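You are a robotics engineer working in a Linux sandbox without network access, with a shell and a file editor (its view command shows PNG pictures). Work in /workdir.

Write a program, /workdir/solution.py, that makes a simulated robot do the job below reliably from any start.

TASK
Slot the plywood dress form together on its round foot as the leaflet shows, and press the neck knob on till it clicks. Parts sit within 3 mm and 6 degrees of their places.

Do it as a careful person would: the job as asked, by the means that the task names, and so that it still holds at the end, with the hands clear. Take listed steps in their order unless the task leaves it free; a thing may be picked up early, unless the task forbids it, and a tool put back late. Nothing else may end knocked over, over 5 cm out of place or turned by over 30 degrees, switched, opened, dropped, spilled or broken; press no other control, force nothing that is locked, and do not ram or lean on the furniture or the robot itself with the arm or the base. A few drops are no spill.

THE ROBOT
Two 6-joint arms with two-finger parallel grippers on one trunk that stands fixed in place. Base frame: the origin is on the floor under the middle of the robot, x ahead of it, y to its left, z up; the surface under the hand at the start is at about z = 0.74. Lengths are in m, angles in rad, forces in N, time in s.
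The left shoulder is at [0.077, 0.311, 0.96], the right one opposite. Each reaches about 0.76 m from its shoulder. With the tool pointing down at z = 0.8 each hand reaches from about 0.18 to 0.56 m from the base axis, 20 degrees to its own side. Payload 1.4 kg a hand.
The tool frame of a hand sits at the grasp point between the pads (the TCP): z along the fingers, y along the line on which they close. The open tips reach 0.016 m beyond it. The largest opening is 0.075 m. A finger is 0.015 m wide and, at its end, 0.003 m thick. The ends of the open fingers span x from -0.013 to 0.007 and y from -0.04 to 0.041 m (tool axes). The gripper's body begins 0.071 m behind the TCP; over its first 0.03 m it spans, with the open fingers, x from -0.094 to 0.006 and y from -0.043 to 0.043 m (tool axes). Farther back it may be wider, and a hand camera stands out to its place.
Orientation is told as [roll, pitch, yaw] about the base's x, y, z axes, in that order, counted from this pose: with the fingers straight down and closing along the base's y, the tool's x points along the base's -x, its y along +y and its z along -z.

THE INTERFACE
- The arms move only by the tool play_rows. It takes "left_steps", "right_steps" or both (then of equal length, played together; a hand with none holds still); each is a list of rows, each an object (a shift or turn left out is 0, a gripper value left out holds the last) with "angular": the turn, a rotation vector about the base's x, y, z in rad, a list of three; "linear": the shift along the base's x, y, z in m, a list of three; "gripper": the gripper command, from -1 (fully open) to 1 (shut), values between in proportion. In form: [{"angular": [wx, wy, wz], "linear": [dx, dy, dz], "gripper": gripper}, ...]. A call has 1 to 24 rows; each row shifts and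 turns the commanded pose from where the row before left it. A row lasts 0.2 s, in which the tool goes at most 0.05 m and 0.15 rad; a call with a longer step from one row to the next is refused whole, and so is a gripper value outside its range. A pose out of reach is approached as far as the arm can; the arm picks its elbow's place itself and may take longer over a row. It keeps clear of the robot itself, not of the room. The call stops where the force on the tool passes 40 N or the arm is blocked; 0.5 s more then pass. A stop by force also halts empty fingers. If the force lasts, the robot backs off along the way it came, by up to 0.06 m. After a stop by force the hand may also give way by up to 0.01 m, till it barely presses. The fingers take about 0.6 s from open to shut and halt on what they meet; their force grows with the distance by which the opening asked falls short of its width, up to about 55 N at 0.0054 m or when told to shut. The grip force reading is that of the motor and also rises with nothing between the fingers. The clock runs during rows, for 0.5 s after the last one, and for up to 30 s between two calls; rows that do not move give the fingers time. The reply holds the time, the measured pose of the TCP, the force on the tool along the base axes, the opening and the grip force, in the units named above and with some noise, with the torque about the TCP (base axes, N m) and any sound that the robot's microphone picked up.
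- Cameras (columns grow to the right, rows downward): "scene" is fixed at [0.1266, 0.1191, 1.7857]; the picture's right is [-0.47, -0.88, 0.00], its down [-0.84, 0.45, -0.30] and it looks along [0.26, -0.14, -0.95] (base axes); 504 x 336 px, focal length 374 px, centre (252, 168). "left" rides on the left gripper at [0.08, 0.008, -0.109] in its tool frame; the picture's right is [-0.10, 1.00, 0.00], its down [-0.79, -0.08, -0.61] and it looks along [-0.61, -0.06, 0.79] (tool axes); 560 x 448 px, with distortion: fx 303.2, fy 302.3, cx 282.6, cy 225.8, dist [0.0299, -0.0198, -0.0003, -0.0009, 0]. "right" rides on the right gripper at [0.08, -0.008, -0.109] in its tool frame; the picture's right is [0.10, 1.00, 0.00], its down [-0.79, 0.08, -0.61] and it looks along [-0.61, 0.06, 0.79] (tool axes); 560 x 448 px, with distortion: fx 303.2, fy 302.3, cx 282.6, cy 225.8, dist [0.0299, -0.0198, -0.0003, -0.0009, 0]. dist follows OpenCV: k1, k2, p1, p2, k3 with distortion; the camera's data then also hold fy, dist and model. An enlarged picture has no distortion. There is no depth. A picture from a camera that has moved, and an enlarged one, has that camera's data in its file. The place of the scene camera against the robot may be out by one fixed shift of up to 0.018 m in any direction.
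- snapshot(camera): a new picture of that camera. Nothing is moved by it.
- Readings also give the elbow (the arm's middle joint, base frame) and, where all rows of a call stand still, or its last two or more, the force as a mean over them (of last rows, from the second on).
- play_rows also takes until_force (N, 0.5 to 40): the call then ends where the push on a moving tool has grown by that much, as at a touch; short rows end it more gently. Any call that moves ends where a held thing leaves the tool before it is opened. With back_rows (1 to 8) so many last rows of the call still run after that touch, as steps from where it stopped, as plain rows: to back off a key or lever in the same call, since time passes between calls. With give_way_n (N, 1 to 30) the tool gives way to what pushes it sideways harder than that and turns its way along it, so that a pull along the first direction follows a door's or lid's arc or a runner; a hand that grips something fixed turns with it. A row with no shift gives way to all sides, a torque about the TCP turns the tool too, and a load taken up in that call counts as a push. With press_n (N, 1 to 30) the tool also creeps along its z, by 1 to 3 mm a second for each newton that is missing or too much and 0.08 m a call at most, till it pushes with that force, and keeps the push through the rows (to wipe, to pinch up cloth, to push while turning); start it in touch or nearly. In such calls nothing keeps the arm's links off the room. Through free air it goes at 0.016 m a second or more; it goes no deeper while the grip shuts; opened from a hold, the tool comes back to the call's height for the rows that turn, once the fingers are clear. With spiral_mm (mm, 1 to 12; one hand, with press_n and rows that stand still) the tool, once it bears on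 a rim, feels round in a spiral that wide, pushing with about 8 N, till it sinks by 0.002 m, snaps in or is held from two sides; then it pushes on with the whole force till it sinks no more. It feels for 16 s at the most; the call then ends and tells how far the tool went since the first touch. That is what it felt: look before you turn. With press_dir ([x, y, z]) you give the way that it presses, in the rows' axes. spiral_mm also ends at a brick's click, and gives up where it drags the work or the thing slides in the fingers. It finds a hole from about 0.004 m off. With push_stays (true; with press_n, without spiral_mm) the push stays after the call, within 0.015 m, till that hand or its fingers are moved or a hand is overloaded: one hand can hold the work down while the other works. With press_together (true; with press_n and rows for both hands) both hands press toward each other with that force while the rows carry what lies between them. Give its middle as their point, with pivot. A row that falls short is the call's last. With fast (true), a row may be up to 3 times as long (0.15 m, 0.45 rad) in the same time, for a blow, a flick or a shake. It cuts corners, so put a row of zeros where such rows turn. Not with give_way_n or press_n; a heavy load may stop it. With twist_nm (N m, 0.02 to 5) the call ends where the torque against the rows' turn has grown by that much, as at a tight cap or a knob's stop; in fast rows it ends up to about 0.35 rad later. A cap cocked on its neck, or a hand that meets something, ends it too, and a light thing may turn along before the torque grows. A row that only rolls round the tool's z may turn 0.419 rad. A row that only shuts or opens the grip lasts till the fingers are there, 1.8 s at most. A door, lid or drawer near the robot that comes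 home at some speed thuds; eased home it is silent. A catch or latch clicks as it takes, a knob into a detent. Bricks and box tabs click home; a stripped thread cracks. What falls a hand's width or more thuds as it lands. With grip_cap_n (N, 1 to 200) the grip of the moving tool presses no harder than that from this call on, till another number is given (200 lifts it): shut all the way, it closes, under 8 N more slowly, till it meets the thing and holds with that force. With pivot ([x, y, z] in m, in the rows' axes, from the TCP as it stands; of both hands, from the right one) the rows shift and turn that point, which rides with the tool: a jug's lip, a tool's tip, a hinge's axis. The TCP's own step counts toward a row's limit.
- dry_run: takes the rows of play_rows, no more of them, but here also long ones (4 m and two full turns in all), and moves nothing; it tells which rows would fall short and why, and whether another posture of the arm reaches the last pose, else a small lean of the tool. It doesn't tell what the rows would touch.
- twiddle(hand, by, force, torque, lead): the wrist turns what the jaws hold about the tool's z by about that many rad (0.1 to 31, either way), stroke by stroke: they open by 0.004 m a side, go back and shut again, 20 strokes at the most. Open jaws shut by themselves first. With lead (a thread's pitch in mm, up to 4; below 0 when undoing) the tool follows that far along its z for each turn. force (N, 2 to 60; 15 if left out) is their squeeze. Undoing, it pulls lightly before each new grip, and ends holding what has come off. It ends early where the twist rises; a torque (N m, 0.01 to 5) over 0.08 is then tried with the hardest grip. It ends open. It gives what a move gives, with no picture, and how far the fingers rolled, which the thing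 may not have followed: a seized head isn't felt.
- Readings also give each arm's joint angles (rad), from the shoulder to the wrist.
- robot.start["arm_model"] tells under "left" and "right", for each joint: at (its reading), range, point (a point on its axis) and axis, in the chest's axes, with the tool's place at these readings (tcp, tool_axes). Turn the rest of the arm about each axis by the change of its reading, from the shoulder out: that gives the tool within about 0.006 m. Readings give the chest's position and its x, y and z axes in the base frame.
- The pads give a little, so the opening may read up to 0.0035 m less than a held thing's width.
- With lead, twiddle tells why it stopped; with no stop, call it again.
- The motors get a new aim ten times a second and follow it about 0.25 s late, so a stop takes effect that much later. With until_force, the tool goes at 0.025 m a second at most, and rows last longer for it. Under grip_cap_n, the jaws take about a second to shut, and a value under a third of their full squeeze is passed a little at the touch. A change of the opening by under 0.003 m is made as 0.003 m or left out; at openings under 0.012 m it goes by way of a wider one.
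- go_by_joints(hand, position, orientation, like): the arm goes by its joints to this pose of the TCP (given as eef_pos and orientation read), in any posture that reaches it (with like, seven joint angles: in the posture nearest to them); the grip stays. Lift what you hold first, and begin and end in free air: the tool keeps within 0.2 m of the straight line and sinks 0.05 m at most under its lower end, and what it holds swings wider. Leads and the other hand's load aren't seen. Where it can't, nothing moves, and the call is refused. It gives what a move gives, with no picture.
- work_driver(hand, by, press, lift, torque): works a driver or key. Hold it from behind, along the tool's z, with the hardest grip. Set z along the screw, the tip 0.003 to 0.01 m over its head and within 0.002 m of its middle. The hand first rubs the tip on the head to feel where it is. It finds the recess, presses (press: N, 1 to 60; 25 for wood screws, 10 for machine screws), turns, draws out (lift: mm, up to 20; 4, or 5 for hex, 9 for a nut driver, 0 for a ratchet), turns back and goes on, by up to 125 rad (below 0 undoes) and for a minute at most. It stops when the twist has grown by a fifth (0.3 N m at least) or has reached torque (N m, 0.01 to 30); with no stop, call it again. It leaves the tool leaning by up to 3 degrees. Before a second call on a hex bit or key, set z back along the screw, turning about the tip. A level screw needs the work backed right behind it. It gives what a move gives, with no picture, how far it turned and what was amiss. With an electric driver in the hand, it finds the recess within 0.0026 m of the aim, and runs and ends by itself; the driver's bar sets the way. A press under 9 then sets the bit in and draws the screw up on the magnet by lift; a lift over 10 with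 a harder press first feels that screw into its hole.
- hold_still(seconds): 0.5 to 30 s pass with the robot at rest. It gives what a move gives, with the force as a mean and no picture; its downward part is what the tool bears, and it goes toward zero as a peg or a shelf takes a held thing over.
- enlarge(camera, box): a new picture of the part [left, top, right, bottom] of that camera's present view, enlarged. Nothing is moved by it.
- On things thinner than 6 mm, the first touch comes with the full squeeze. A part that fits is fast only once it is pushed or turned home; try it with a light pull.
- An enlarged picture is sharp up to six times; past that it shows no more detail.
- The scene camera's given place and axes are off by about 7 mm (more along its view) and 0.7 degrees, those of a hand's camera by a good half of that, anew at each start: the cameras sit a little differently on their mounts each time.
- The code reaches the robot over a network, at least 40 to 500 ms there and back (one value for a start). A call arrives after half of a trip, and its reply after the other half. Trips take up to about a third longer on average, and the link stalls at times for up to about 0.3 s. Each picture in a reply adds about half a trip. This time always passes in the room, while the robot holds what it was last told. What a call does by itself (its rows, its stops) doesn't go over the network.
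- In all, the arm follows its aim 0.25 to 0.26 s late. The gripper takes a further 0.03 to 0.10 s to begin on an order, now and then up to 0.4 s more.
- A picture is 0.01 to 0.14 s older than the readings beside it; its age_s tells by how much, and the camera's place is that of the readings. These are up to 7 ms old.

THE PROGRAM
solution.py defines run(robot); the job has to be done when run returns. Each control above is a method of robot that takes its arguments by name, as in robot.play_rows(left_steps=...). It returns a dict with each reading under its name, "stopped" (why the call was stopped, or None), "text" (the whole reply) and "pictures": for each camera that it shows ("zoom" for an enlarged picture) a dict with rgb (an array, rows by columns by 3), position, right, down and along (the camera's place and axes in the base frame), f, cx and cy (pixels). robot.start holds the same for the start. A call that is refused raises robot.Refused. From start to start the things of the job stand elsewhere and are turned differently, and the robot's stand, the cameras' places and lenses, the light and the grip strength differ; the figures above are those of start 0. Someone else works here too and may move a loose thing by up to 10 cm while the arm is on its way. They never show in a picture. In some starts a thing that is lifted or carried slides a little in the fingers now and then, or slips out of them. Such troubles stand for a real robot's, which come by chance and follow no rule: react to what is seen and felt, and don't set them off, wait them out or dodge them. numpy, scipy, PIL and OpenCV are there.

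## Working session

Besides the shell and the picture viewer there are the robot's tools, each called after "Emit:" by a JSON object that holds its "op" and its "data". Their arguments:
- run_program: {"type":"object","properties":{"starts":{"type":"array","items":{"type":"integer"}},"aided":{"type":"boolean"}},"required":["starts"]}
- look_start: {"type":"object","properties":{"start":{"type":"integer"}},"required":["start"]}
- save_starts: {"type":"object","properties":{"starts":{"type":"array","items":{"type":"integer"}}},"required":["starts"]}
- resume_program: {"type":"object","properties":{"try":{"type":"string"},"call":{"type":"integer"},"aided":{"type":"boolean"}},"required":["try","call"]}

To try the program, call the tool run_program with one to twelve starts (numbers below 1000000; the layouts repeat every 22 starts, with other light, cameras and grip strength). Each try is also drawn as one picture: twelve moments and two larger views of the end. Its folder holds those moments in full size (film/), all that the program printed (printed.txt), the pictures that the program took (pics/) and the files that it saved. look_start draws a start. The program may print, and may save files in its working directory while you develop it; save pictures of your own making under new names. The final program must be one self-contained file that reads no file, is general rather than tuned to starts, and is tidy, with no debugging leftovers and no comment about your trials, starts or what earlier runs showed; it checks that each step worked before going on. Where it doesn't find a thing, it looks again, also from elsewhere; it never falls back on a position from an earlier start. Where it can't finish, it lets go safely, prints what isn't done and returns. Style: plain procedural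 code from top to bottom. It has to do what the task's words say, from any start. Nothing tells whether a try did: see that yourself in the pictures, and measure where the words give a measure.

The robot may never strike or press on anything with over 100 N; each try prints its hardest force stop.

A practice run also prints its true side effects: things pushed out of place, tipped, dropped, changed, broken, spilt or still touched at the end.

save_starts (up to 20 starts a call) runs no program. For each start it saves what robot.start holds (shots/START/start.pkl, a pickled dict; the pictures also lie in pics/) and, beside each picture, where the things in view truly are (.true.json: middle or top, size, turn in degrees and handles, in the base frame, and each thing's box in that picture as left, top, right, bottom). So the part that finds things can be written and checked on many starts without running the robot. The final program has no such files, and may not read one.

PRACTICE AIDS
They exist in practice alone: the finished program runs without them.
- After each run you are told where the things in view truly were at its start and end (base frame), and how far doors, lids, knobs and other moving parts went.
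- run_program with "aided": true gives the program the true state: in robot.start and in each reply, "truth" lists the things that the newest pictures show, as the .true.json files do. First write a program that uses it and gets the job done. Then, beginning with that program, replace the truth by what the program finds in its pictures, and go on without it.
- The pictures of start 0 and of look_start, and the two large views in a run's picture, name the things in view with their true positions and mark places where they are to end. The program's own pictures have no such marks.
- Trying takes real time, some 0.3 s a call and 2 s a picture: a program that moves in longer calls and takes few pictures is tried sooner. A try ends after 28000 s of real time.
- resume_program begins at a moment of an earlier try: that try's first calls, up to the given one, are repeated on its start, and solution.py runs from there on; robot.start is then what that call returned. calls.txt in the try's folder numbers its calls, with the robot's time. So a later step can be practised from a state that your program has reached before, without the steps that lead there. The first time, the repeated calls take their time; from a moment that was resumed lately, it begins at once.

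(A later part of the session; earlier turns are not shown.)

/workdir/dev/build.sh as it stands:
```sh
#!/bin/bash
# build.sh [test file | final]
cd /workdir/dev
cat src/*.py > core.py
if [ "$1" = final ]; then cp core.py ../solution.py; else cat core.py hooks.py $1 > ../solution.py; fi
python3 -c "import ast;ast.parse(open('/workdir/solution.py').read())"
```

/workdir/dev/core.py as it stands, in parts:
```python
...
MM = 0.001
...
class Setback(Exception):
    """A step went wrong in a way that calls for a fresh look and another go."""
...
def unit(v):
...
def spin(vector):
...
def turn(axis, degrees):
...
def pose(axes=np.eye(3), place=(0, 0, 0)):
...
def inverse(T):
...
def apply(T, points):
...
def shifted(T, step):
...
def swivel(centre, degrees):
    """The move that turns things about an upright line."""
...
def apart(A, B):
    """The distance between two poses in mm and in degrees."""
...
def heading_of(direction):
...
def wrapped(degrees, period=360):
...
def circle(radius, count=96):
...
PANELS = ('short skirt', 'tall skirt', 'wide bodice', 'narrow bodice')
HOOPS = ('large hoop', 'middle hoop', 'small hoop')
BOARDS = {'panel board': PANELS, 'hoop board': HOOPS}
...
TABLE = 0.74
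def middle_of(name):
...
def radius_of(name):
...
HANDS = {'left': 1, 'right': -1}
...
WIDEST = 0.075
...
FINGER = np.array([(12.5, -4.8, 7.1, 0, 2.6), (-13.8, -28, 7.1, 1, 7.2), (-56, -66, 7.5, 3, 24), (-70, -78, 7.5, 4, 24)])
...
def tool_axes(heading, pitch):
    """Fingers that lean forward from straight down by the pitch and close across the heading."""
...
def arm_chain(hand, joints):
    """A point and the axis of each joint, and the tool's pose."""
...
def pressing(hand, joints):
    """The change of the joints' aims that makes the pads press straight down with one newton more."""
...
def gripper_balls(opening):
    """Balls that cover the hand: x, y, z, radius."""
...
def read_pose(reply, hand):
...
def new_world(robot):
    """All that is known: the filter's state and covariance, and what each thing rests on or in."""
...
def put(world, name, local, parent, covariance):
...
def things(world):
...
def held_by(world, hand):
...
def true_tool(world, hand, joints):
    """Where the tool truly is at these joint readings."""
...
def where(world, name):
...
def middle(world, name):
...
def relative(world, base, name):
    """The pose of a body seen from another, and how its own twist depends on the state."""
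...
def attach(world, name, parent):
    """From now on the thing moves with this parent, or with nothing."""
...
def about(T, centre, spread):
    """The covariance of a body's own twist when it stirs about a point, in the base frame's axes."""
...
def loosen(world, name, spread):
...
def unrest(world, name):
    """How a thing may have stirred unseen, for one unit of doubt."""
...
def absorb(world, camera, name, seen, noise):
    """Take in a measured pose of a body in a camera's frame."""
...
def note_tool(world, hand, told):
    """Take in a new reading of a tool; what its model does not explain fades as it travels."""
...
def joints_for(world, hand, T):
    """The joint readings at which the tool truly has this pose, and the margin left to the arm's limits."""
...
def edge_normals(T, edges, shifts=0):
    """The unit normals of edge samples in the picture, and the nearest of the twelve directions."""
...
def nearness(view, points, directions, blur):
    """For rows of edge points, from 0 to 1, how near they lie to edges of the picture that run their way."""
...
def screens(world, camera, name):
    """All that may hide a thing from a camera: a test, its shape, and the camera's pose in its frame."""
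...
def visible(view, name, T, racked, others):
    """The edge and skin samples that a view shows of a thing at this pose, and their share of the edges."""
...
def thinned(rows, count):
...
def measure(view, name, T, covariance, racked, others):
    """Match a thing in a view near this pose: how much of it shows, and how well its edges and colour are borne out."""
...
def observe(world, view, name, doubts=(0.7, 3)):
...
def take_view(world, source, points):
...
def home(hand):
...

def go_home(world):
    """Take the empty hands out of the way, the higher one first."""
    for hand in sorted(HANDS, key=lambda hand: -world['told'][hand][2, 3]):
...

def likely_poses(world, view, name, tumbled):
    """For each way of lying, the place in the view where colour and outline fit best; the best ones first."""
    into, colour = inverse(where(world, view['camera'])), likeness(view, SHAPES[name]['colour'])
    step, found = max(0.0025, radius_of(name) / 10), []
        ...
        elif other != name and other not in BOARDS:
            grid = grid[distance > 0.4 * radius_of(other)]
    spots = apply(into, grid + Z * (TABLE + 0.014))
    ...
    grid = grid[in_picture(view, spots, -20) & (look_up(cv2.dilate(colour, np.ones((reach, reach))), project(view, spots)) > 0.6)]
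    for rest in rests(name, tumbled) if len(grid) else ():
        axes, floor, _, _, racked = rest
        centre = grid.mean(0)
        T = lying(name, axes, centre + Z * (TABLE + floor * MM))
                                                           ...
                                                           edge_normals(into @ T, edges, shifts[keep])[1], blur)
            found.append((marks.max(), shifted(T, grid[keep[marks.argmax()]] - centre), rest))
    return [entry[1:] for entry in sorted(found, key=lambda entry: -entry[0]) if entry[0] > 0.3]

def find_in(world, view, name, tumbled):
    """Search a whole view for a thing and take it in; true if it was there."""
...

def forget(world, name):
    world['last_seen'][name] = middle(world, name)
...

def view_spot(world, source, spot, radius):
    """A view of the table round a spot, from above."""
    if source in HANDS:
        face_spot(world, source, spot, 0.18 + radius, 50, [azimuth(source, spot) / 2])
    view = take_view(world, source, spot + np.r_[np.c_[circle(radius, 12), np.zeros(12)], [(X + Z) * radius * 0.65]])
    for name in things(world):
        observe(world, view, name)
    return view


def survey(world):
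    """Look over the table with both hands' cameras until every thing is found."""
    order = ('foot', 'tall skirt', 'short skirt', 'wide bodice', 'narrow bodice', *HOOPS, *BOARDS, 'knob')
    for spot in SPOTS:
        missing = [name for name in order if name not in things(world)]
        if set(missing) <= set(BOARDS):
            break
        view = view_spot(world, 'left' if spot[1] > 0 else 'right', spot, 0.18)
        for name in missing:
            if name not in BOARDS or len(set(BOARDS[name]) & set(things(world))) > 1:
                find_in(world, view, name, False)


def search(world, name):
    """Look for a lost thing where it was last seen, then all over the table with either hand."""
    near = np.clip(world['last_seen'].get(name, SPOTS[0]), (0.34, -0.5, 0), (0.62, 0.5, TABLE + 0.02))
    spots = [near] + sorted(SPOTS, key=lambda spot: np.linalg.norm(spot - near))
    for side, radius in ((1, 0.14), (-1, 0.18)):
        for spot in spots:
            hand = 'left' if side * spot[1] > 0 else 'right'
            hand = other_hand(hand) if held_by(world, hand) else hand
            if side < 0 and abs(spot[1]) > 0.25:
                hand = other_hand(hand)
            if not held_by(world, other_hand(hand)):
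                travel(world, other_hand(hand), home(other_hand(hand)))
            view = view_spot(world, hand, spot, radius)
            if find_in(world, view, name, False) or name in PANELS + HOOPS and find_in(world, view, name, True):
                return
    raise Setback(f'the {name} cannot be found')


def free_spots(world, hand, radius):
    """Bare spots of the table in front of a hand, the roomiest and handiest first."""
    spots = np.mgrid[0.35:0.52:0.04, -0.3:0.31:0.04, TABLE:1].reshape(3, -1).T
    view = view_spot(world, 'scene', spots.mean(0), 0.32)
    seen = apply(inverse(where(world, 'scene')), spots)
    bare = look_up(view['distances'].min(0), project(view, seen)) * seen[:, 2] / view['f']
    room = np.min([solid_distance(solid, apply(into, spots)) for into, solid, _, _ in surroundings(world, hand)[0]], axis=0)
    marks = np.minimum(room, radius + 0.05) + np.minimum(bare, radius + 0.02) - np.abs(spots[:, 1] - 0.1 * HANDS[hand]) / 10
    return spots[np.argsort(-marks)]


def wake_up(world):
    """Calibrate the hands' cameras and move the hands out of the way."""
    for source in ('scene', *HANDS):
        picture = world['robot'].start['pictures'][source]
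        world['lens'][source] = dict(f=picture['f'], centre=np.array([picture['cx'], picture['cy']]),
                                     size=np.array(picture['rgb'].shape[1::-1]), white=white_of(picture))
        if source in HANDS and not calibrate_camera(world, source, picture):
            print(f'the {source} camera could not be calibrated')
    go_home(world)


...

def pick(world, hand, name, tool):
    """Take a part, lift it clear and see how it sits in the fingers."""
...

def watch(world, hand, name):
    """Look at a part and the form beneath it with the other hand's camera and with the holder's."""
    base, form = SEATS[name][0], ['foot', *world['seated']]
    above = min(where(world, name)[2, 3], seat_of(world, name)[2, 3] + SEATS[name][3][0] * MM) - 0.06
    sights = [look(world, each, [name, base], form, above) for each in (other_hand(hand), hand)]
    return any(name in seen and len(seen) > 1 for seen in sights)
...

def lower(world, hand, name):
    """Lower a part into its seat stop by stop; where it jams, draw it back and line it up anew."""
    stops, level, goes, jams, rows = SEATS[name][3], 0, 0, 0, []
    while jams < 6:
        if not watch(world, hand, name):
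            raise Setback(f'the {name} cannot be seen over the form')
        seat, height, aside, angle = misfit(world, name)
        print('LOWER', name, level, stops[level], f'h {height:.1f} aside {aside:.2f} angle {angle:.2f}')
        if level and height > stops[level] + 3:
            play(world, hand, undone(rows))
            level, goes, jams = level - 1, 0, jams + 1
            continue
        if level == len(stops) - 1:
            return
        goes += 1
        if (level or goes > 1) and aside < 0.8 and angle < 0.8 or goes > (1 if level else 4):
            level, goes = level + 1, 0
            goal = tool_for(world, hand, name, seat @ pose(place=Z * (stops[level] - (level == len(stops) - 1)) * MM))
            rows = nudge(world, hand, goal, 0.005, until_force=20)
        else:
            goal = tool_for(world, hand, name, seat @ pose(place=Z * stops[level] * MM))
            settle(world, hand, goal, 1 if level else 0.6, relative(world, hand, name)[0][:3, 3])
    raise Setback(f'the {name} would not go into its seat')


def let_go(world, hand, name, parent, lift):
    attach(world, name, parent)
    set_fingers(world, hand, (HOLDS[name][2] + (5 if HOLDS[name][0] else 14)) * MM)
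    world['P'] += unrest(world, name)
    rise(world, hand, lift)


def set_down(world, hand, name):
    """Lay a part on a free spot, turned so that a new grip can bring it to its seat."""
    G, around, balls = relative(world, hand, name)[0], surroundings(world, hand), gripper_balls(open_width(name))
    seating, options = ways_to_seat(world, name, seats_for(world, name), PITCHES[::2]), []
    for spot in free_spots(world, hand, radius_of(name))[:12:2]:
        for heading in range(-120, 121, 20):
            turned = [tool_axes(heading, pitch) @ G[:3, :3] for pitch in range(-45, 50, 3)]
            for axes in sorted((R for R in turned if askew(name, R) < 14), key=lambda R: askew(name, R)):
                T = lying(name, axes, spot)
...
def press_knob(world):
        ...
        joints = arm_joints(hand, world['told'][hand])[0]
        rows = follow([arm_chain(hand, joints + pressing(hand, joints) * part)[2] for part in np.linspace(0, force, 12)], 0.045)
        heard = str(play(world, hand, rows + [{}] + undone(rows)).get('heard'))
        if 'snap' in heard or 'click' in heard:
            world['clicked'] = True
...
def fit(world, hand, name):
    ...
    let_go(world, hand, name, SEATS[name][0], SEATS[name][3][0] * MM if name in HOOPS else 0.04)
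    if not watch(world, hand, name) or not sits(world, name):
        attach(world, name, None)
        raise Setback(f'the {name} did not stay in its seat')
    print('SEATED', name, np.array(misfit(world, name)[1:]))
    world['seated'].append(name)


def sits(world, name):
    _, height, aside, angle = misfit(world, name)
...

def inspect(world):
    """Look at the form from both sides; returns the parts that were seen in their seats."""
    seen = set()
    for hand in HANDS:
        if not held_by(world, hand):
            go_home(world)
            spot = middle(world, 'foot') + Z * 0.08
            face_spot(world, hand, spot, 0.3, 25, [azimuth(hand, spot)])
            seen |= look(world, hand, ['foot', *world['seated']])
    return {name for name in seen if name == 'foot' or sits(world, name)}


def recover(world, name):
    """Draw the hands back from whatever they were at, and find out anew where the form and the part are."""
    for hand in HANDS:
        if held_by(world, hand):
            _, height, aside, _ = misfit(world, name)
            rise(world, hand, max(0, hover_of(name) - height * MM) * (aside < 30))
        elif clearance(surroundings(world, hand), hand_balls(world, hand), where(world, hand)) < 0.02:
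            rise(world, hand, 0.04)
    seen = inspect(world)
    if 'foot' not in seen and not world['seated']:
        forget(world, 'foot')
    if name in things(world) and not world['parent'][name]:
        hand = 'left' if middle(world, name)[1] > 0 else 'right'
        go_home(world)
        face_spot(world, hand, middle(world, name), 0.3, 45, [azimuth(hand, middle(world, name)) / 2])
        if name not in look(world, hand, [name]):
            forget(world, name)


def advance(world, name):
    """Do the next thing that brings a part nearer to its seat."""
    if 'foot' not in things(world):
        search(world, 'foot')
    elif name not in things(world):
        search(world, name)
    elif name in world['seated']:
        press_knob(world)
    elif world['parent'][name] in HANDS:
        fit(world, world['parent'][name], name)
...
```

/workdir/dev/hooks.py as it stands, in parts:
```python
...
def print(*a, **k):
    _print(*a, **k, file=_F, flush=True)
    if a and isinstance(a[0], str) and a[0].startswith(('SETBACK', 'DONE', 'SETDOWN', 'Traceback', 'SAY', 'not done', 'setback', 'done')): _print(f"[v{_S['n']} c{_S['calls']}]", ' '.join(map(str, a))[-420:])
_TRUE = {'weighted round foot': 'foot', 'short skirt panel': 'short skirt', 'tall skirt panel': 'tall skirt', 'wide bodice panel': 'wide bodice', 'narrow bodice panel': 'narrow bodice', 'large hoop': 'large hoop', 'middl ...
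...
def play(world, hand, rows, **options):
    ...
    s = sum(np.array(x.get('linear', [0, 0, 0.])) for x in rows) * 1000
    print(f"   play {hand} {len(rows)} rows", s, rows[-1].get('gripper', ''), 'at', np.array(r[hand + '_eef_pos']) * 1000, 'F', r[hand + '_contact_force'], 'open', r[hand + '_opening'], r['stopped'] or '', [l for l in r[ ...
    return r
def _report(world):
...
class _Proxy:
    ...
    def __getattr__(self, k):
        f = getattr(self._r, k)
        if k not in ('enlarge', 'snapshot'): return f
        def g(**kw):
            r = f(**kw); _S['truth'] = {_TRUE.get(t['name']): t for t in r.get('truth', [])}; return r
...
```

View /tmp/m.png

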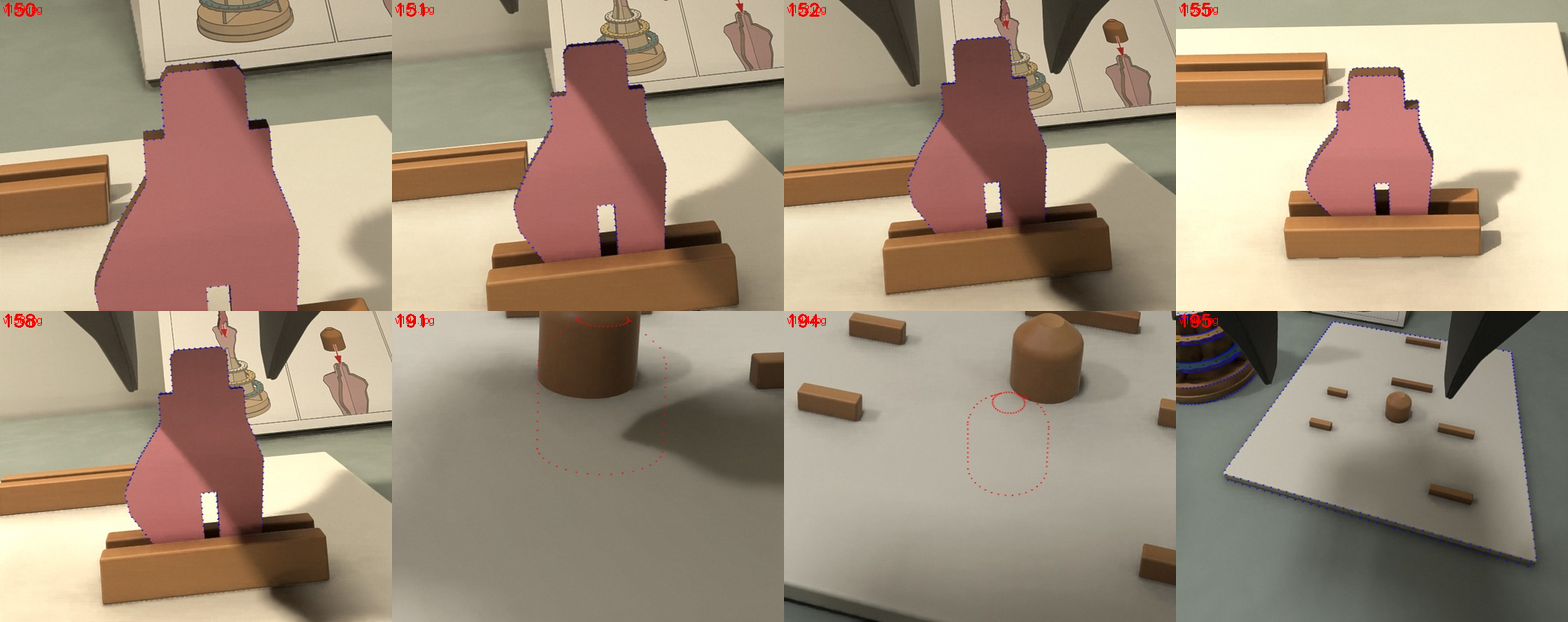

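```bash
cd /workdir/dev; cat > yaws.py <<'EOF'
from off import *
for run in sys.argv[1:]:
    fs=sorted(glob.glob(f'/workdir/runs/{run}/w[0-9]*.pkl')); last=None; print(run)
    for f in fs[-75:]:
        w=pickle.load(open(f,'rb'))[0]; t=w['truth'] or {}
        if 'wide bodice' not in w['seated'] or 'tall skirt' not in t: continue
        y=t['tall skirt']['yaw']; c=np.array(t['tall skirt']['centre'])
        s=' '.join(f"{n[:5]} {wrapped(t[n]['yaw']-y,90):.0f}/{t[n]['tilt']}" +(f" {(np.array(t[n]['centre'])-c)*1000}" if n in('wide bodice','knob') and n in w['seated'] else '') for n in ('short skirt','wide bodice','narrow bodice','knob') if n in t and n in w['seated'])
        if s!=last: print('  ',f[-7:-4],s,'| est',[round(wrapped(heading_of(where(w,n)[:3,0])-heading_of(where(w,'tall skirt')[:3,0]),90),1) for n in PANELS[2:]])
        last=s
EOF
python3 yaws.py 019_start0 019_start1 019_start2 019_start3 019_start7 | cut -c1-170
```

```text
019_start0
   150 short 0/0 wide  0/1 [ 0. -1. 83.] | est [np.float64(-0.3), np.float64(0.8)]
   168 short 0/0 wide  0/1 [ 1. -1. 83.] | est [np.float64(-0.2), np.float64(-0.3)]
   172 short 0/0 wide  0/1 [ 1. -1. 83.] narro 0/0 | est [np.float64(0.0), np.float64(-0.0)]
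   184 short 0/0 wide  0/1 [ 1. -1. 83.] narro 0/0 knob -35/0 [  1.   0. 130.] | est [np.float64(0.1), np.float64(-0.0)]
   187 short 0/0 wide  0/0 [ 0. -1. 83.] narro 0/0 knob -36/0 [  0.  -1. 128.] | est [np.float64(0.1), np.float64(-0.0)]
019_start1
   123 short 0/0 wide  1/0 [ 0.  0. 83.] | est [np.float64(-0.3), np.float64(-5.2)]
   139 short 0/0 wide  1/1 [ 1.  0. 83.] | est [np.float64(-0.2), np.float64(-0.1)]
   141 short 0/0 wide  0/1 [ 1.  0. 83.] | est [np.float64(-0.1), np.float64(-0.0)]
   143 short 0/0 wide  0/1 [ 1.  0. 83.] narro 0/0 | est [np.float64(-0.1), np.float64(-0.1)]
   145 short 0/1 wide  0/1 [ 0.  1. 83.] narro 0/1 | est [np.float64(-0.1), np.float64(-0.1)]
   146 short 0/0 wide  2/1 [-1.  0. 83.] narro 3/0 | est [np.float64(-0.1), np.float64(-0.1)]
   163 short 0/0 wide  2/1 [-1.  0. 83.] narro 3/1 | est [np.float64(0.0), np.float64(0.7)]
   165 short 0/0 wide  2/1 [-1.  0. 83.] narro 3/0 | est [np.float64(0.2), np.float64(0.9)]
   167 short 0/0 wide  2/1 [-1.  0. 83.] narro 3/0 knob -27/0 [ -1.   0. 130.] | est [np.float64(0.2), np.float64(1.0)]
   170 short 0/0 wide  3/1 [ 0.  0. 83.] narro 3/0 knob -27/0 [  0.   0. 128.] | est [np.float64(0.2), np.float64(1.0)]
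019_start2
   163 short 0/0 wide  0/0 [ 0.  0. 83.] | est [np.float64(0.1), np.float64(2.6)]
   183 short 0/0 wide  0/0 [ 0.  1. 83.] | est [np.float64(0.1), np.float64(0.0)]
   185 short 0/0 wide  0/0 [ 0.  0. 83.] | est [np.float64(0.1), np.float64(0.1)]
   187 short 0/0 wide  0/1 [ 1.  0. 83.] | est [np.float64(0.1), np.float64(0.0)]
   191 short 0/0 wide  0/1 [ 1.  0. 83.] narro 0/0 | est [np.float64(0.1), np.float64(-0.3)]
   207 short 0/0 wide  0/2 [ 2.  0. 83.] narro 0/2 | est [np.float64(0.1), np.float64(-0.1)]
   209 short 0/0 wide  0/1 [ 1.  0. 83.] narro 0/0 | est [np.float64(0.1), np.float64(-0.0)]
   211 short 0/0 wide  0/1 [ 1.  0. 83.] narro 0/0 knob 31/0 [  0.   1. 130.] | est [np.float64(0.2), np.float64(0.1)]
   214 short 0/0 wide  0/0 [ 0.  1. 83.] narro 0/1 knob 32/1 [  0.   1. 129.] | est [np.float64(0.2), np.float64(0.0)]
019_start3
   143 short 0/0 wide  0/0 [ 0.  0. 83.] | est [np.float64(-0.4), np.float64(-9.8)]
   153 short 0/0 wide  0/0 [-1.  0. 83.] | est [np.float64(-0.4), np.float64(-0.4)]
   155 short 0/0 wide  0/0 [ 0.  0. 83.] | est [np.float64(-0.5), np.float64(-0.3)]
   161 short 0/0 wide  0/0 [-1.  0. 83.] | est [np.float64(-0.5), np.float64(-0.4)]
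   163 short 0/0 wide  0/0 [ 0.  0. 83.] | est [np.float64(-0.5), np.float64(-0.6)]
   165 short 0/0 wide  0/0 [ 0. -1. 83.] | est [np.float64(-0.6), np.float64(-0.7)]
   167 short 0/0 wide  -1/0 [ 0.  0. 83.] | est [np.float64(-0.6), np.float64(-0.8)]
   169 short 0/0 wide  -1/0 [ 0.  0. 83.] narro -1/0 | est [np.float64(-0.7), np.float64(-1.0)]
   177 short 0/0 wide  -1/1 [ 0.  0. 83.] narro -1/0 | est [np.float64(-0.5), np.float64(-0.8)]
   179 short 0/0 wide  -1/0 [ 0.  0. 83.] narro -1/0 | est [np.float64(-0.5), np.float64(-0.8)]
   181 short 0/0 wide  -1/0 [ 0.  0. 83.] narro -1/0 knob 27/0 [  0.   0. 130.] | est [np.float64(-0.4), np.float64(-0.6)]
   184 short 0/0 wide  -1/0 [ 0.  0. 83.] narro -1/0 knob 27/0 [  0.   0. 128.] | est [np.float64(-0.4), np.float64(-0.6)]
019_start7
   229 short 0/0 wide  0/0 [ 0.  0. 83.] | est [np.float64(-0.0), np.float64(-9.9)]
   243 short 0/0 wide  0/1 [ 0.  1. 83.] | est [np.float64(-0.1), np.float64(-0.4)]
   245 short 0/0 wide  0/0 [ 0.  0. 83.] | est [np.float64(-0.1), np.float64(-0.3)]
   247 short 0/0 wide  0/0 [ 0.  0. 83.] narro 0/0 | est [np.float64(-0.3), np.float64(-0.3)]
   264 short 0/0 wide  1/0 [ 0.  0. 83.] narro 2/0 | est [np.float64(0.1), np.float64(0.2)]
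   272 short 0/0 wide  1/0 [ 0.  0. 83.] narro 2/0 knob -1/0 [  0.   0. 130.] | est [np.float64(0.2), np.float64(1.0)]
   275 short 0/0 wide  1/0 [ 0.  0. 83.] narro 2/0 knob 0/0 [  0.   0. 128.] | est [np.float64(0.2), np.float64(1.0)]
```

```bash
cd /workdir/dev; cp -r src src_019; cat > /tmp/e.py <<'EOF'
import sys; sys.path.insert(0,'/workdir/dev')
from ed import sub
sub('c',
("FINGER = np.array([(12.5, -4.8, 7.1, 0, 2.6), (-13.8, -28, 7.1, 1, 7.2), (-56, -66, 7.5, 3, 24), (-70, -78, 7.5, 4, 24)])",
 "FINGER = np.array([(12.5, -4.8, 7.1, 0, 2.6), (-13.8, -28, 7.1, 1, 7.2), (-45, -61, 7.4, 2.5, 20),\n                   (-58, -94, 7.5, 3, 25), (-70, -94, 7.5, 4, 25)])"),
("# The camera, its stalk and the housing as balls: x, y, z, radius.","# The camera, its stalk, the housing and the wrist as balls: x, y, z, radius."),
("(-44, 0, -166, 42)","(-44, 0, -170, 85)"),
("for part in (FINGER[:2], FINGER[1:])]","for part in (FINGER[:2], FINGER[1:3], FINGER[2:])]"),
)
sub('d',
("told={}, mount={},","told={}, aim={}, mount={},"),
("        world['told'][hand] = read_pose(robot.start, hand)\n","        world['told'][hand] = world['aim'][hand] = read_pose(robot.start, hand)\n"),
)
sub('f',
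(("def play(","def set_fingers"),'''def play(world, hand, rows, **options):
    """Run rows in calls of an allowed length and keep track of the commanded pose; returns the last reply."""
    for k in range(0, len(rows), 24):
        reply = world['robot'].play_rows(**{hand + '_steps': rows[k:k + 24]}, **options)
        world['reply'] = {**world['reply'], **reply}
        for each in HANDS:
            note_tool(world, each, read_pose(world['reply'], each))
        if reply['stopped']:
            break
    aim = world['aim'][hand]
    for row in rows:
        aim = pose(spin(row.get('angular', 0 * X)) @ aim[:3, :3], aim[:3, 3] + row.get('linear', 0))
    world['aim'][hand] = world['told'][hand] if reply['stopped'] else aim
    return reply


def row_between(A, B, share=1):
    rotation = Rotation.from_matrix(B[:3, :3] @ A[:3, :3].T).as_rotvec()
    return {'linear': ((B - A)[:3, 3] * share).tolist(), 'angular': (rotation * share).tolist()}


def rows_between(A, B, step):
    distance, angle = apart(A, B)
    count = int(max(distance * MM / step, np.radians(angle) / min(4 * step, 0.14))) + 1
    return [row_between(A, B, 1 / count)] * count


def follow(poses, step):
    return [row for A, B in zip(poses, poses[1:]) for row in rows_between(A, B, step)]


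'''),
(("def check_load(","def settle"),'''def lag(world, hand):
    """How many mm the tool is short of its command; the soft arm presses with a newton for every four."""
    return apart(world['told'][hand], world['aim'][hand])[0]


def slacken(world, hand):
    """Take the command back to where the tool is, so that it presses on nothing."""
    play(world, hand, rows_between(world['aim'][hand], world['told'][hand], 0.01))
    world['aim'][hand] = world['told'][hand]


def move(world, hand, rows, leeway=15, **options):
    """Play rows and make sure that the hand followed them and still has its load."""
    stopped, name = play(world, hand, rows, **options)['stopped'], held_by(world, hand)
    if name and world['reply'][hand + '_opening'] < 0.003:
        forget(world, name)
        raise Setback(f'the {name} slipped out of the fingers')
    if stopped or lag(world, hand) > leeway:
        slacken(world, hand)
        raise Setback(f'the {hand} hand was held up')


def aim_for(world, hand, T):
    """The reading at which the tool truly has this pose."""
    return arm_chain(hand, joints_for(world, hand, T)[0])[2]


def nudge(world, hand, T, step=0.007, **options):
    """Move the tool straight to a true pose."""
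    move(world, hand, rows_between(world['told'][hand], aim_for(world, hand, T), step), **options)


'''),
("""        play(world, hand, rows_between(told, over, 0.008) + rows_between(over, aim, 0.003))
        check_load(world, hand)
""","""        move(world, hand, rows_between(told, over, 0.008) + rows_between(over, aim, 0.003))
"""),
(("def follow(poses, step):\n    return [row for A, B in zip(poses, poses[1:]) for row in rows_between(A, B, step)]\n\n\ndef undone","def other_hand"),'''def rise(world, hand, height):
    nudge(world, hand, shifted(where(world, hand), Z * height))


'''),
(("def route(","def go_home"),'''def route(world, hand, stops):
    """Joint readings along the way through these poses, or None if one of them is out of reach."""
    corners, path = [joints_for(world, hand, T) for T in stops], []
    if any(margin < 0.002 and apart(T, stops[0])[0] > 1 for T, (_, margin) in zip(stops, corners)):
        return None
    for (a, _), (b, _) in zip(corners, corners[1:]):
        count = int(np.ceil(np.abs((b - a) * [0.55, 0.5, 0.45, 0.3, 0.2, 0.13]).max() / 0.012))
        path += list(np.linspace(a, b, count + 1)[1:])
    return path or [corners[-1][0]]


def clear_ways(world, hand, goal):
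    """Ways to a pose that touch nothing: first the roomy ones near the height of the higher end, then the tight ones."""
    start, around, balls = where(world, hand), surroundings(world, hand), hand_balls(world, hand)
    ends, tight = [(T[:3, 3], clearance(around, balls, T)) for T in (start, goal)], []
    level = min(max(start[2, 3], goal[2, 3]), 0.99) * (np.linalg.norm((goal - start)[:2, 3]) > 0.03)
    heights = sorted([level, 0, *np.arange(0.85, 1.1, 0.04)], key=lambda height: abs(height - level - 0.005))
    for detour, height in ((detour, height) for detour in ([], [home(hand)]) for height in heights):
        up, down = (shifted(T, Z * max(0, height - T[2, 3])) for T in (start, goal))
        path = route(world, hand, [start, up, *detour, down, goal])
        if path is None:
            continue
        tools = [true_tool(world, hand, joints) for joints in path]
        gaps = np.array([clearance(around, balls, T) for T in tools])
        wanted = [min([0.025] + [gap - MM + 0.2 * np.linalg.norm(T[:3, 3] - end) for end, gap in ends]) for T in tools]
        way = [world['told'][hand]] + [arm_chain(hand, joints)[2] for joints in path[::-2][::-1]]
        if (gaps >= wanted).all():
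            yield way
        elif gaps.min() > min(0.008, ends[0][1], ends[1][1]) - 0.003:
            tight.append(((wanted - gaps).max(), way))
    yield from (way for _, way in sorted(tight, key=lambda entry: entry[0]))


def arms_meet(world, hand, way, sweep):
    """Whether the robot would meet itself on this way, or at its end while the other hand sinks by the sweep."""
    other, way = other_hand(hand), list(thinned(np.array(way), 14))
    way.append(shifted(way[-1], unit((world['told'][other] - way[-1])[:3, 3]) * 0.015 * (sweep > 0)))
    own = [row_between(A, B) for A, B in zip(way, way[1:])]
    sinking = [{'linear': [0, 0, step]} for step in [0.012] + [-(sweep + 0.015) / 4] * 4 if sweep]
    rows = {hand + '_steps': own + [{}] * len(sinking), other + '_steps': [{}] * len(own) + sinking}
    return 'would meet' in world['robot'].dry_run(**rows)['text']


def free_way(world, hand, goal, sweep=0):
    ways = islice(clear_ways(world, hand, goal), 3 if sweep else 8)
    return next((way for way in ways if not arms_meet(world, hand, way, sweep)), None)


def travel(world, hand, goal):
    way = free_way(world, hand, goal)
    if way is None:
        raise Setback(f'the {hand} hand has no free way')
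    move(world, hand, follow(way, 0.035))
    settle(world, hand, goal, 4)


'''),
(("    for _, heading, up, away in sorted(options):","    raise Setback(f'the {hand} camera"),'''    if world['reply'][hand + '_opening'] < WIDEST - 0.003 and not held_by(world, hand):
        set_fingers(world, hand, WIDEST)
    for _, heading, up, away in sorted(options):
        axes = tool_axes(heading, 67 - up)
        T = pose(axes, spot - away * turn(Z, heading) @ turn(Y, up) @ X - axes @ world['mount'][hand][:3, 3])
        if joints_for(world, hand, T)[1] > 0.012 and clearance(around, balls, T) > 0.025:
            way = free_way(world, hand, T, sweep)
            if way:
                return move(world, hand, follow(way, 0.035))
'''),
("around, balls = surroundings(world, hand, sweep=sweep), gripper_balls(WIDEST)","around, balls = surroundings(world, hand, sweep=sweep), hand_balls(world, hand)"),
)
sub('a',("import cv2\n","from itertools import islice\n\nimport cv2\n"))
sub('h',("'narrow bodice': (0, 61.5, 16)","'narrow bodice': (0, 63, 16)"))
EOF
python3 /tmp/e.py; grep -n "undone\|check_load\|nudge(" src/*.py; sed -n '/^def face_spot/,/^def azimuth/p' src/f_*.py
```

```text
src/f_motion.py:67:def nudge(world, hand, T, step=0.007, **options):
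src/f_motion.py:88:    nudge(world, hand, shifted(where(world, hand), Z * height))
src/i_handling.py:21:        nudge(world, hand, goal, 0.007)
src/i_handling.py:75:            play(world, hand, undone(rows))
src/i_handling.py:84:            rows = nudge(world, hand, goal, 0.005, until_force=20)
src/i_handling.py:120:    nudge(world, hand, shifted(tool, -Z * MM), 0.004)
src/i_handling.py:170:        heard = str(play(world, hand, rows + [{}] + undone(rows)).get('heard'))
def face_spot(world, hand, spot, distance, elevation, headings, sweep=0):
    """Bring a hand's camera to look at a spot, as nearly from this elevation and one of these headings as it can."""
    around, balls = surroundings(world, hand, sweep=sweep), hand_balls(world, hand)
    options = [(min(abs(wrapped(heading - wish)) for wish in headings) / 25 + abs(up - elevation) / 20 + farther / 0.04,
                heading, up, distance + farther)
               for heading in range(-110, 111, 10) for up in range(10, 71, 10) for farther in (0, 0.04, 0.1, 0.18)]
    if world['reply'][hand + '_opening'] < WIDEST - 0.003 and not held_by(world, hand):
        set_fingers(world, hand, WIDEST)
    for _, heading, up, away in sorted(options):
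        axes = tool_axes(heading, 67 - up)
        T = pose(axes, spot - away * turn(Z, heading) @ turn(Y, up) @ X - axes @ world['mount'][hand][:3, 3])
        if joints_for(world, hand, T)[1] > 0.012 and clearance(around, balls, T) > 0.025:
            way = free_way(world, hand, T, sweep)
            if way:
                return move(world, hand, follow(way, 0.035))
    raise Setback(f'the {hand} camera cannot be brought to look')


def azimuth(hand, spot):
```

```bash
cd /workdir/dev; cat > /tmp/e.py <<'EOF'
import sys; sys.path.insert(0,'/workdir/dev')
from ed import sub
sub('f',
(("def go_home(","def face_spot"),'''def go_home(world, hands=HANDS):
    """Take the empty hands out of the way, the higher one first."""
    for hand in sorted(hands, key=lambda hand: -world['told'][hand][2, 3]):
        if not held_by(world, hand) and apart(where(world, hand), home(hand))[0] > 15:
            travel(world, hand, home(hand))


'''),
("def move(world, hand, rows, leeway=15, **options):","def move(world, hand, rows, leeway=15):"),
("play(world, hand, rows, **options)['stopped'], held_by","play(world, hand, rows)['stopped'], held_by"),
("def nudge(world, hand, T, step=0.007, **options):","def nudge(world, hand, T, step=0.007, leeway=15):"),
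("aim_for(world, hand, T), step), **options)","aim_for(world, hand, T), step), leeway)"),
("def play(world, hand, rows, **options):","def play(world, hand, rows):"),
("rows[k:k + 24]}, **options)","rows[k:k + 24]})"),
)
sub('g',
(("def likely_poses","    into, colour"),'''def guesses_on_table(world, view, name, tumbled=False):
    """For each way of lying, the place in the view where colour and outline fit best; the best ones first."""
'''),
("    for rest in rests(name, tumbled) if len(grid) else ():\n        axes, floor, _, _, racked = rest\n","    for axes, floor, lean, rise, racked in rests(name, tumbled) if len(grid) else ():\n"),
("            grid = grid[distance > 0.4 * radius_of(other)]","            grid = grid[distance > (0.06 if other == 'foot' and name == 'knob' else 0.4 * radius_of(other))]"),
(("            found.append((marks.max()","def forget"),'''            found.append((marks.max(), shifted(T, grid[keep[marks.argmax()]] - centre), lean, rise, racked))
    found.sort(key=lambda entry: -entry[0])
    return [entry[1:] for entry in found[:10 if name == 'knob' else 3] if entry[0] > 0.3]


def guesses_on_form(world, name):
    """Poses in and above a part's seat, each with its leeway."""
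    seats = seats_for(world, name)[:2 if name in ('short skirt', 'narrow bodice') else 1]
    return [(shifted(seat, Z * height), 2 + 5 * (height > 0), 2 + 6 * (height > 0), False)
            for seat in seats for height in np.arange(0, hover_of(name), 0.015)]


def find_in(world, view, name, guesses, least_share=0.6):
    """Try guesses of a thing's pose against a view and take in the best; true if it was there."""
    camera, matches = view['camera'], []
    into, others = inverse(where(world, camera)), screens(world, camera, name)
    for T, lean, rise, racked in guesses:
        centre, play = apply(T, middle_of(name)), 1.5 + radius_of(name) / 12 / MM
        match = measure(view, name, into @ T, about(T, centre, (lean + 2.5, lean + 2.5, 8, play, play, rise + 4)),
                        racked, others)
        mark = match['support'] * min(1, match['colour'] / 0.7)
        if mark > 0.7 and match['share'] > least_share and match['skin'] > 10:
            matches.append((mark, match, T, about(T, centre, (lean, lean, 30, 50, 50, rise)), racked))
    if not matches:
        return False
    _, match, T, covariance, racked = max(matches, key=lambda entry: entry[0])
    put(world, name, T, None, covariance)
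    absorb(world, camera, name, match['pose'], match['noise'])
    (world['racked'].add if racked else world['racked'].discard)(name)
    return True


def form(world):
    return ['foot', *world['seated']]


def find_form(world, view, stood):
    """Search a view for the foot with all that sits on it, around where it stood; true if most of it was there."""
    camera, guesses = view['camera'], []
    grid = np.mgrid[-0.12:0.121:0.004, -0.12:0.121:0.004, 0:1].reshape(3, -1).T
    shifts = (grid @ where(world, camera)[:3, :3])[:, None]
    for angle in range(-90, 90, 10):
        world['local']['foot'], marks = swivel(stood[:3, 3], angle) @ stood, -abs(angle) / 3000
        for name in form(world):
            T = relative(world, camera, name)[0]
            edges = thinned(visible(view, name, T, False, screens(world, camera, name))[0], 50)
            if len(edges):
                near = nearness(view, apply(T, edges[:, :3]) + shifts, edge_normals(T, edges, shifts)[1], 3)
                marks = marks + near / len(form(world))
        guesses.append((np.max(marks), shifted(where(world, 'foot'), grid[np.argmax(marks)])))
    for _, T in sorted(guesses, key=lambda guess: -guess[0])[:3]:
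        put(world, 'foot', T, None, about(T, T[:3, 3], (0.05, 0.05, 5, 5, 5, 0.5)))
        if sum(observe(world, view, name) for name in form(world)) > 0.6 * len(form(world)):
            return True
    world['local']['foot'] = stood
    return False


'''),
(("def view_spot","def survey"),'''def view_spot(world, source, spot, radius):
    """A view of the table round a spot, from above."""
    if source in HANDS:
        go_home(world, [other_hand(source)])
        face_spot(world, source, spot, 0.18 + radius, 50, [azimuth(source, spot) / 2])
    view = take_view(world, source, spot + np.r_[np.c_[circle(radius, 12), np.zeros(12)], [(X + Z) * radius * 0.65]])
    for name in things(world):
        observe(world, view, name)
    return view


def free_hands(world, spot):
    """The hands that hold nothing, the nearer one to a spot first."""
    return sorted((hand for hand in HANDS if not held_by(world, hand)), key=lambda hand: -HANDS[hand] * spot[1])


'''),
("        view = view_spot(world, 'left' if spot[1] > 0 else 'right', spot, 0.18)","        view = view_spot(world, free_hands(world, spot)[0], spot, 0.18)"),
("                find_in(world, view, name, False)\n","                find_in(world, view, name, guesses_on_table(world, view, name), 0.5 if name in BOARDS else 0.65)\n"),
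(("def search(","def free_spots"),'''def search(world, name):
    """Look for a lost thing on the form, where it was last seen, then all over the table with either hand."""
    last = world['last_seen'].get(name, SPOTS[0])
    if name in SEATS and np.linalg.norm((last - middle(world, 'foot'))[:2]) < 0.08:
        for hand in free_hands(world, last):
            spot = seat_of(world, name)[:3, 3] + Z * hover_of(name) / 2
            go_home(world, [other_hand(hand)])
            face_spot(world, hand, spot, 0.3, 30, [azimuth(hand, spot)])
            view = take_view(world, hand, spot + 0.1 * np.r_[np.eye(3), -np.eye(3)])
            for each in form(world):
                observe(world, view, each)
            if find_in(world, view, name, guesses_on_form(world, name), 0.35):
                return
    near = np.clip(last, (0.34, -0.5, 0), (0.62, 0.5, TABLE + 0.02))
    for choice, radius in ((0, 0.13), (-1, 0.18)):
        for spot in [near] + sorted(SPOTS, key=lambda spot: np.linalg.norm(spot - near)):
            view = view_spot(world, free_hands(world, spot)[choice * (abs(spot[1]) < 0.25)], spot, radius)
            if any(find_in(world, view, name, guesses_on_table(world, view, name, tumbled))
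                   for tumbled in (False, True)[:1 + (name in PANELS + HOOPS)]):
                return
    raise Setback(f'the {name} cannot be found')


def search_form(world):
    """Find the foot anew after it was moved."""
    if not world['seated']:
        forget(world, 'foot')
        return search(world, 'foot')
    stood = where(world, 'foot')
    for hand in free_hands(world, stood[:3, 3]):
        spot = stood[:3, 3] + Z * 0.05
        go_home(world, [other_hand(hand)])
        face_spot(world, hand, spot, 0.42, 45, [azimuth(hand, spot)])
        if find_form(world, take_view(world, hand, spot + 0.18 * np.r_[np.eye(3), -np.eye(3)]), stood):
            return
    raise Setback('the form cannot be found')


'''),
('''    """Calibrate the hands' cameras and move the hands out of the way."""''','''    """Note each camera's lens and calibrate those on the hands."""'''),
("could not be calibrated')\n    go_home(world)\n","could not be calibrated')\n"),
("    order = ('foot', 'tall skirt'","    go_home(world)\n    order = ('foot', 'tall skirt'"),
)
sub('i',
("        nudge(world, hand, goal, 0.007)\n","        nudge(world, hand, goal)\n"),
(("def pick(","def watch"),'''def lift_clear(world, hand, name, least):
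    """Raise a held part by so much, or till it hovers if it is on the form."""
    _, height, aside, _ = misfit(world, name)
    rise(world, hand, max(least, (hover_of(name) - height * MM) * (aside < 30)))


def pick(world, hand, name, tool):
    """Take a part, lift it clear and see how it sits in the fingers."""
    take(world, hand, name, tool)
    attach(world, name, hand)
    world['P'] += 1.5 ** 2 * unrest(world, name)
    world['racked'].discard(name)
    lift_clear(world, hand, name, 0.04)
    look(world, hand, [name])


'''),
("    base, form = SEATS[name][0], ['foot', *world['seated']]\n",""),
("[name, base], form, above)","[name, SEATS[name][0]], form(world), above)"),
(("def lower(","def set_down"),'''def lower(world, hand, name):
    """Lower a part into its seat stop by stop; push on where it rubs, draw back and line it up anew where it jams."""
    stops, level, goes, jams = SEATS[name][3], 0, 0, 0
    for _ in range(40):
        if not watch(world, hand, name):
            raise Setback(f'the {name} cannot be seen over the form')
        seat, height, aside, angle = misfit(world, name)
        print('LOWER', name, level, stops[level], f'h {height:.1f} aside {aside:.2f} angle {angle:.2f} lag {lag(world, hand):.1f}')
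        arrived = not level or height < stops[level] + 2.5
        if arrived and level == len(stops) - 1:
            return
        goes += arrived
        lined_up = (level or goes > 1) and aside < 0.8 and angle < 0.8 or goes > (1 if level else 4)
        if arrived and lined_up:
            level, goes = level + 1, 0
        goal = tool_for(world, hand, name, seat @ pose(place=Z * (stops[level] - (level == len(stops) - 1)) * MM))
        if arrived and not lined_up:
            if lag(world, hand) > 8:
                slacken(world, hand)
            settle(world, hand, goal, 1 if level else 0.6, relative(world, hand, name)[0][:3, 3])
        elif arrived or lag(world, hand) < 12:
            nudge(world, hand, goal, 0.005, 50)
        elif jams < 3:
            level, goes, jams = level - 1, 0, jams + 1
            slacken(world, hand)
            rise(world, hand, max(stops[level] - height, 5) * MM)
        else:
            break
    raise Setback(f'the {name} would not go into its seat')


def let_go(world, hand, name, parent, lift):
    if lag(world, hand) > 5:
        slacken(world, hand)
    attach(world, name, parent)
    set_fingers(world, hand, (HOLDS[name][2] + (5 if HOLDS[name][0] else 14)) * MM)
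    world['P'] += unrest(world, name)
    rise(world, hand, lift)


'''),
("shifted(tool, -Z * MM), 0.004)","shifted(tool, -Z * MM), 0.004, 25)"),
("""        rows = follow([arm_chain(hand, joints + pressing(hand, joints) * part)[2] for part in np.linspace(0, force, 12)], 0.045)
        heard = str(play(world, hand, rows + [{}] + undone(rows)).get('heard'))
""","""        aims = [arm_chain(hand, joints + pressing(hand, joints) * part)[2] for part in np.linspace(0, force, 12)]
        heard = str(play(world, hand, follow(aims + aims[::-1], 0.045)).get('heard'))
"""),
)
sub('j',
(("    if not watch(world, hand, name) or not sits","def sits"),'''    if not watch(world, hand, name) or not sits(world, name):
        attach(world, name, None)
        raise Setback(f'the {name} did not stay in its seat')
    print('SEATED', name, np.array(misfit(world, name)[1:]))
    world['seated'].append(name)


'''),
(("def inspect",None),'''def inspect(world):
    """Look at the form from both sides; returns what was seen of it."""
    seen, spot = set(), middle(world, 'foot') + Z * 0.08
    for hand in free_hands(world, spot):
        go_home(world, [other_hand(hand)])
        face_spot(world, hand, spot, 0.34, 25, [azimuth(hand, spot)])
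        seen |= look(world, hand, form(world))
    return seen


def draw_back(world):
    """Take each hand off whatever it was at."""
    for hand in HANDS:
        slacken(world, hand)
        name = held_by(world, hand)
        if name:
            lift_clear(world, hand, name, 0)
            loosen(world, name, (5, 5, 5, 3, 3, 3))
            look(world, hand, [name])
        elif clearance(surroundings(world, hand), hand_balls(world, hand), where(world, hand)) < 0.02:
            set_fingers(world, hand, world['reply'][hand + '_opening'] + 0.006)
            rise(world, hand, 0.04)


def recover(world, name):
    """Draw the hands back, and find out anew where the form and the part are."""
    draw_back(world)
    if 'foot' not in things(world):
        return
    seen, top = inspect(world), form(world)[-1]
    if len(seen) < len(form(world)) / 2 or 'foot' not in seen and len(seen) < 2:
        search_form(world)
    elif top != 'foot' and len(free_hands(world, Z)) == 2 and not (top in seen and sits(world, top)):
        name = world['seated'].pop()
        attach(world, name, None)
    if name in things(world) and not world['parent'][name]:
        spot = middle(world, name)
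        hand = free_hands(world, spot)[0]
        go_home(world, [other_hand(hand)])
        face_spot(world, hand, spot, 0.3, 40, [azimuth(hand, spot) / 2])
        if name not in look(world, hand, [name], form(world)):
            forget(world, name)


def advance(world, name):
    """Do the next thing that brings a part nearer to its seat."""
    if 'foot' not in things(world):
        search(world, 'foot')
    elif name not in things(world):
        search(world, name)
    elif name in world['seated']:
        press_knob(world)
    elif world['parent'][name] in HANDS:
        fit(world, world['parent'][name], name)
    elif sits(world, name):
        attach(world, name, SEATS[name][0])
        world['seated'].append(name)
    else:
        fetch(world, name)


def lay_down_load(world):
    for hand in HANDS:
        if held_by(world, hand):
            set_down(world, hand, held_by(world, hand))


def report(world):
    """Have a last look at the form and say what is not done."""
    seen = inspect(world) if world['seated'] else set()
    unfitted = [name for name in SEATS if name not in world['seated'] or name in seen and not sits(world, name)]
    unseen = [name for name in world['seated'] if name not in seen]
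    for what, names in (('not done: not in its seat', unfitted), ('not confirmed by the last look', unseen)):
        if names:
            print(f'{what}: {", ".join(names)}')
    print('done: the knob has clicked' if world['clicked'] else 'not done: the knob has not clicked')


def attempt(world, step, *arguments):
    """Run a step; true if it went through."""
    try:
        step(world, *arguments)
        return True
    except (Setback, world['robot'].Refused, np.linalg.LinAlgError) as setback:
        print(f'setback: {setback}')
        world['setbacks'] += 1
        return False


def run(robot):
    world = new_world(robot)
    wake_up(world)
    attempt(world, survey)
    for _ in range(80):
        name = next((name for name in SEATS if name not in world['seated']), 'knob')
        if world['clicked'] or world['setbacks'] > 14:
            break
        if not attempt(world, advance, name):
            attempt(world, recover, name)
    for step in (lay_down_load, report, go_home):
        attempt(world, step)
'''),
)
sub('hooks.py',
(("def find_in","def play("),'''def find_in(world, view, name, *a):
    _S['ms'] = []; t = _time.time(); ok = _find_in(world, view, name, *a)
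    if ok: _draw(world, view, name, relative(world, view['camera'], name)[0], (0, 255, 0))
    if ok or _S['ms']: print(f"   {'FOUND' if ok else 'no'} {name}", _S['ms'], f'{_time.time() - t:.1f}s', *([middle(world, name) * 1000, round(np.degrees(np.arccos(where(world, name)[2, 2])))] if ok else []))
    return ok
_arms_meet = arms_meet
def arms_meet(world, hand, way, sweep):
    r = _arms_meet(world, hand, way, sweep); _S['calls'] += 1
    if 'short' in _S['dry']: print('   DRY', hand, r, _S['dry'][:300].replace('\\n', ' | '))
    return r
'''),
("        if k not in ('enlarge', 'snapshot'): return f\n","        if k == 'dry_run':\n            def d(**kw):\n                r = f(**kw); _S['dry'] = r['text']; return r\n            return d\n        if k not in ('enlarge', 'snapshot'): return f\n"),
("'open', r[hand + '_opening'],","'open', r[hand + '_opening'], f'lag {lag(world, hand):.0f}',"),
("'not done', 'setback', 'done')","'not ', 'setback', 'done')"),
("[l for l in r['text'].split('\\n') if not l.startswith(('left', 'right', 'chest', 'time_s', 'stop'))] or ''","r.get('heard') or ''"),
)
EOF
python3 /tmp/e.py; ./build.sh; grep -n "likely_poses\|undone\|check_load" src/*.py; python3 -m pyflakes core.py 2>&1 | head; grep -n "def play" -A5 hooks.py
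```

```text
python3.13: No module named pyflakes
55:def play(world, hand, rows, **options):
56-    r = _play(world, hand, rows, **options); _S['calls'] += (len(rows) + 23) // 24
57-    s = sum(np.array(x.get('linear', [0, 0, 0.])) for x in rows) * 1000
58-    print(f"   play {hand} {len(rows)} rows", s, rows[-1].get('gripper', ''), 'at', np.array(r[hand + '_eef_pos']) * 1000, 'F', r[hand + '_contact_force'], 'open', r[hand + '_opening'], f'lag {lag(world, hand):.0f}', r['stopped'] or '', r.get('heard') or '')
59-    return r
60-def _report(world):
```

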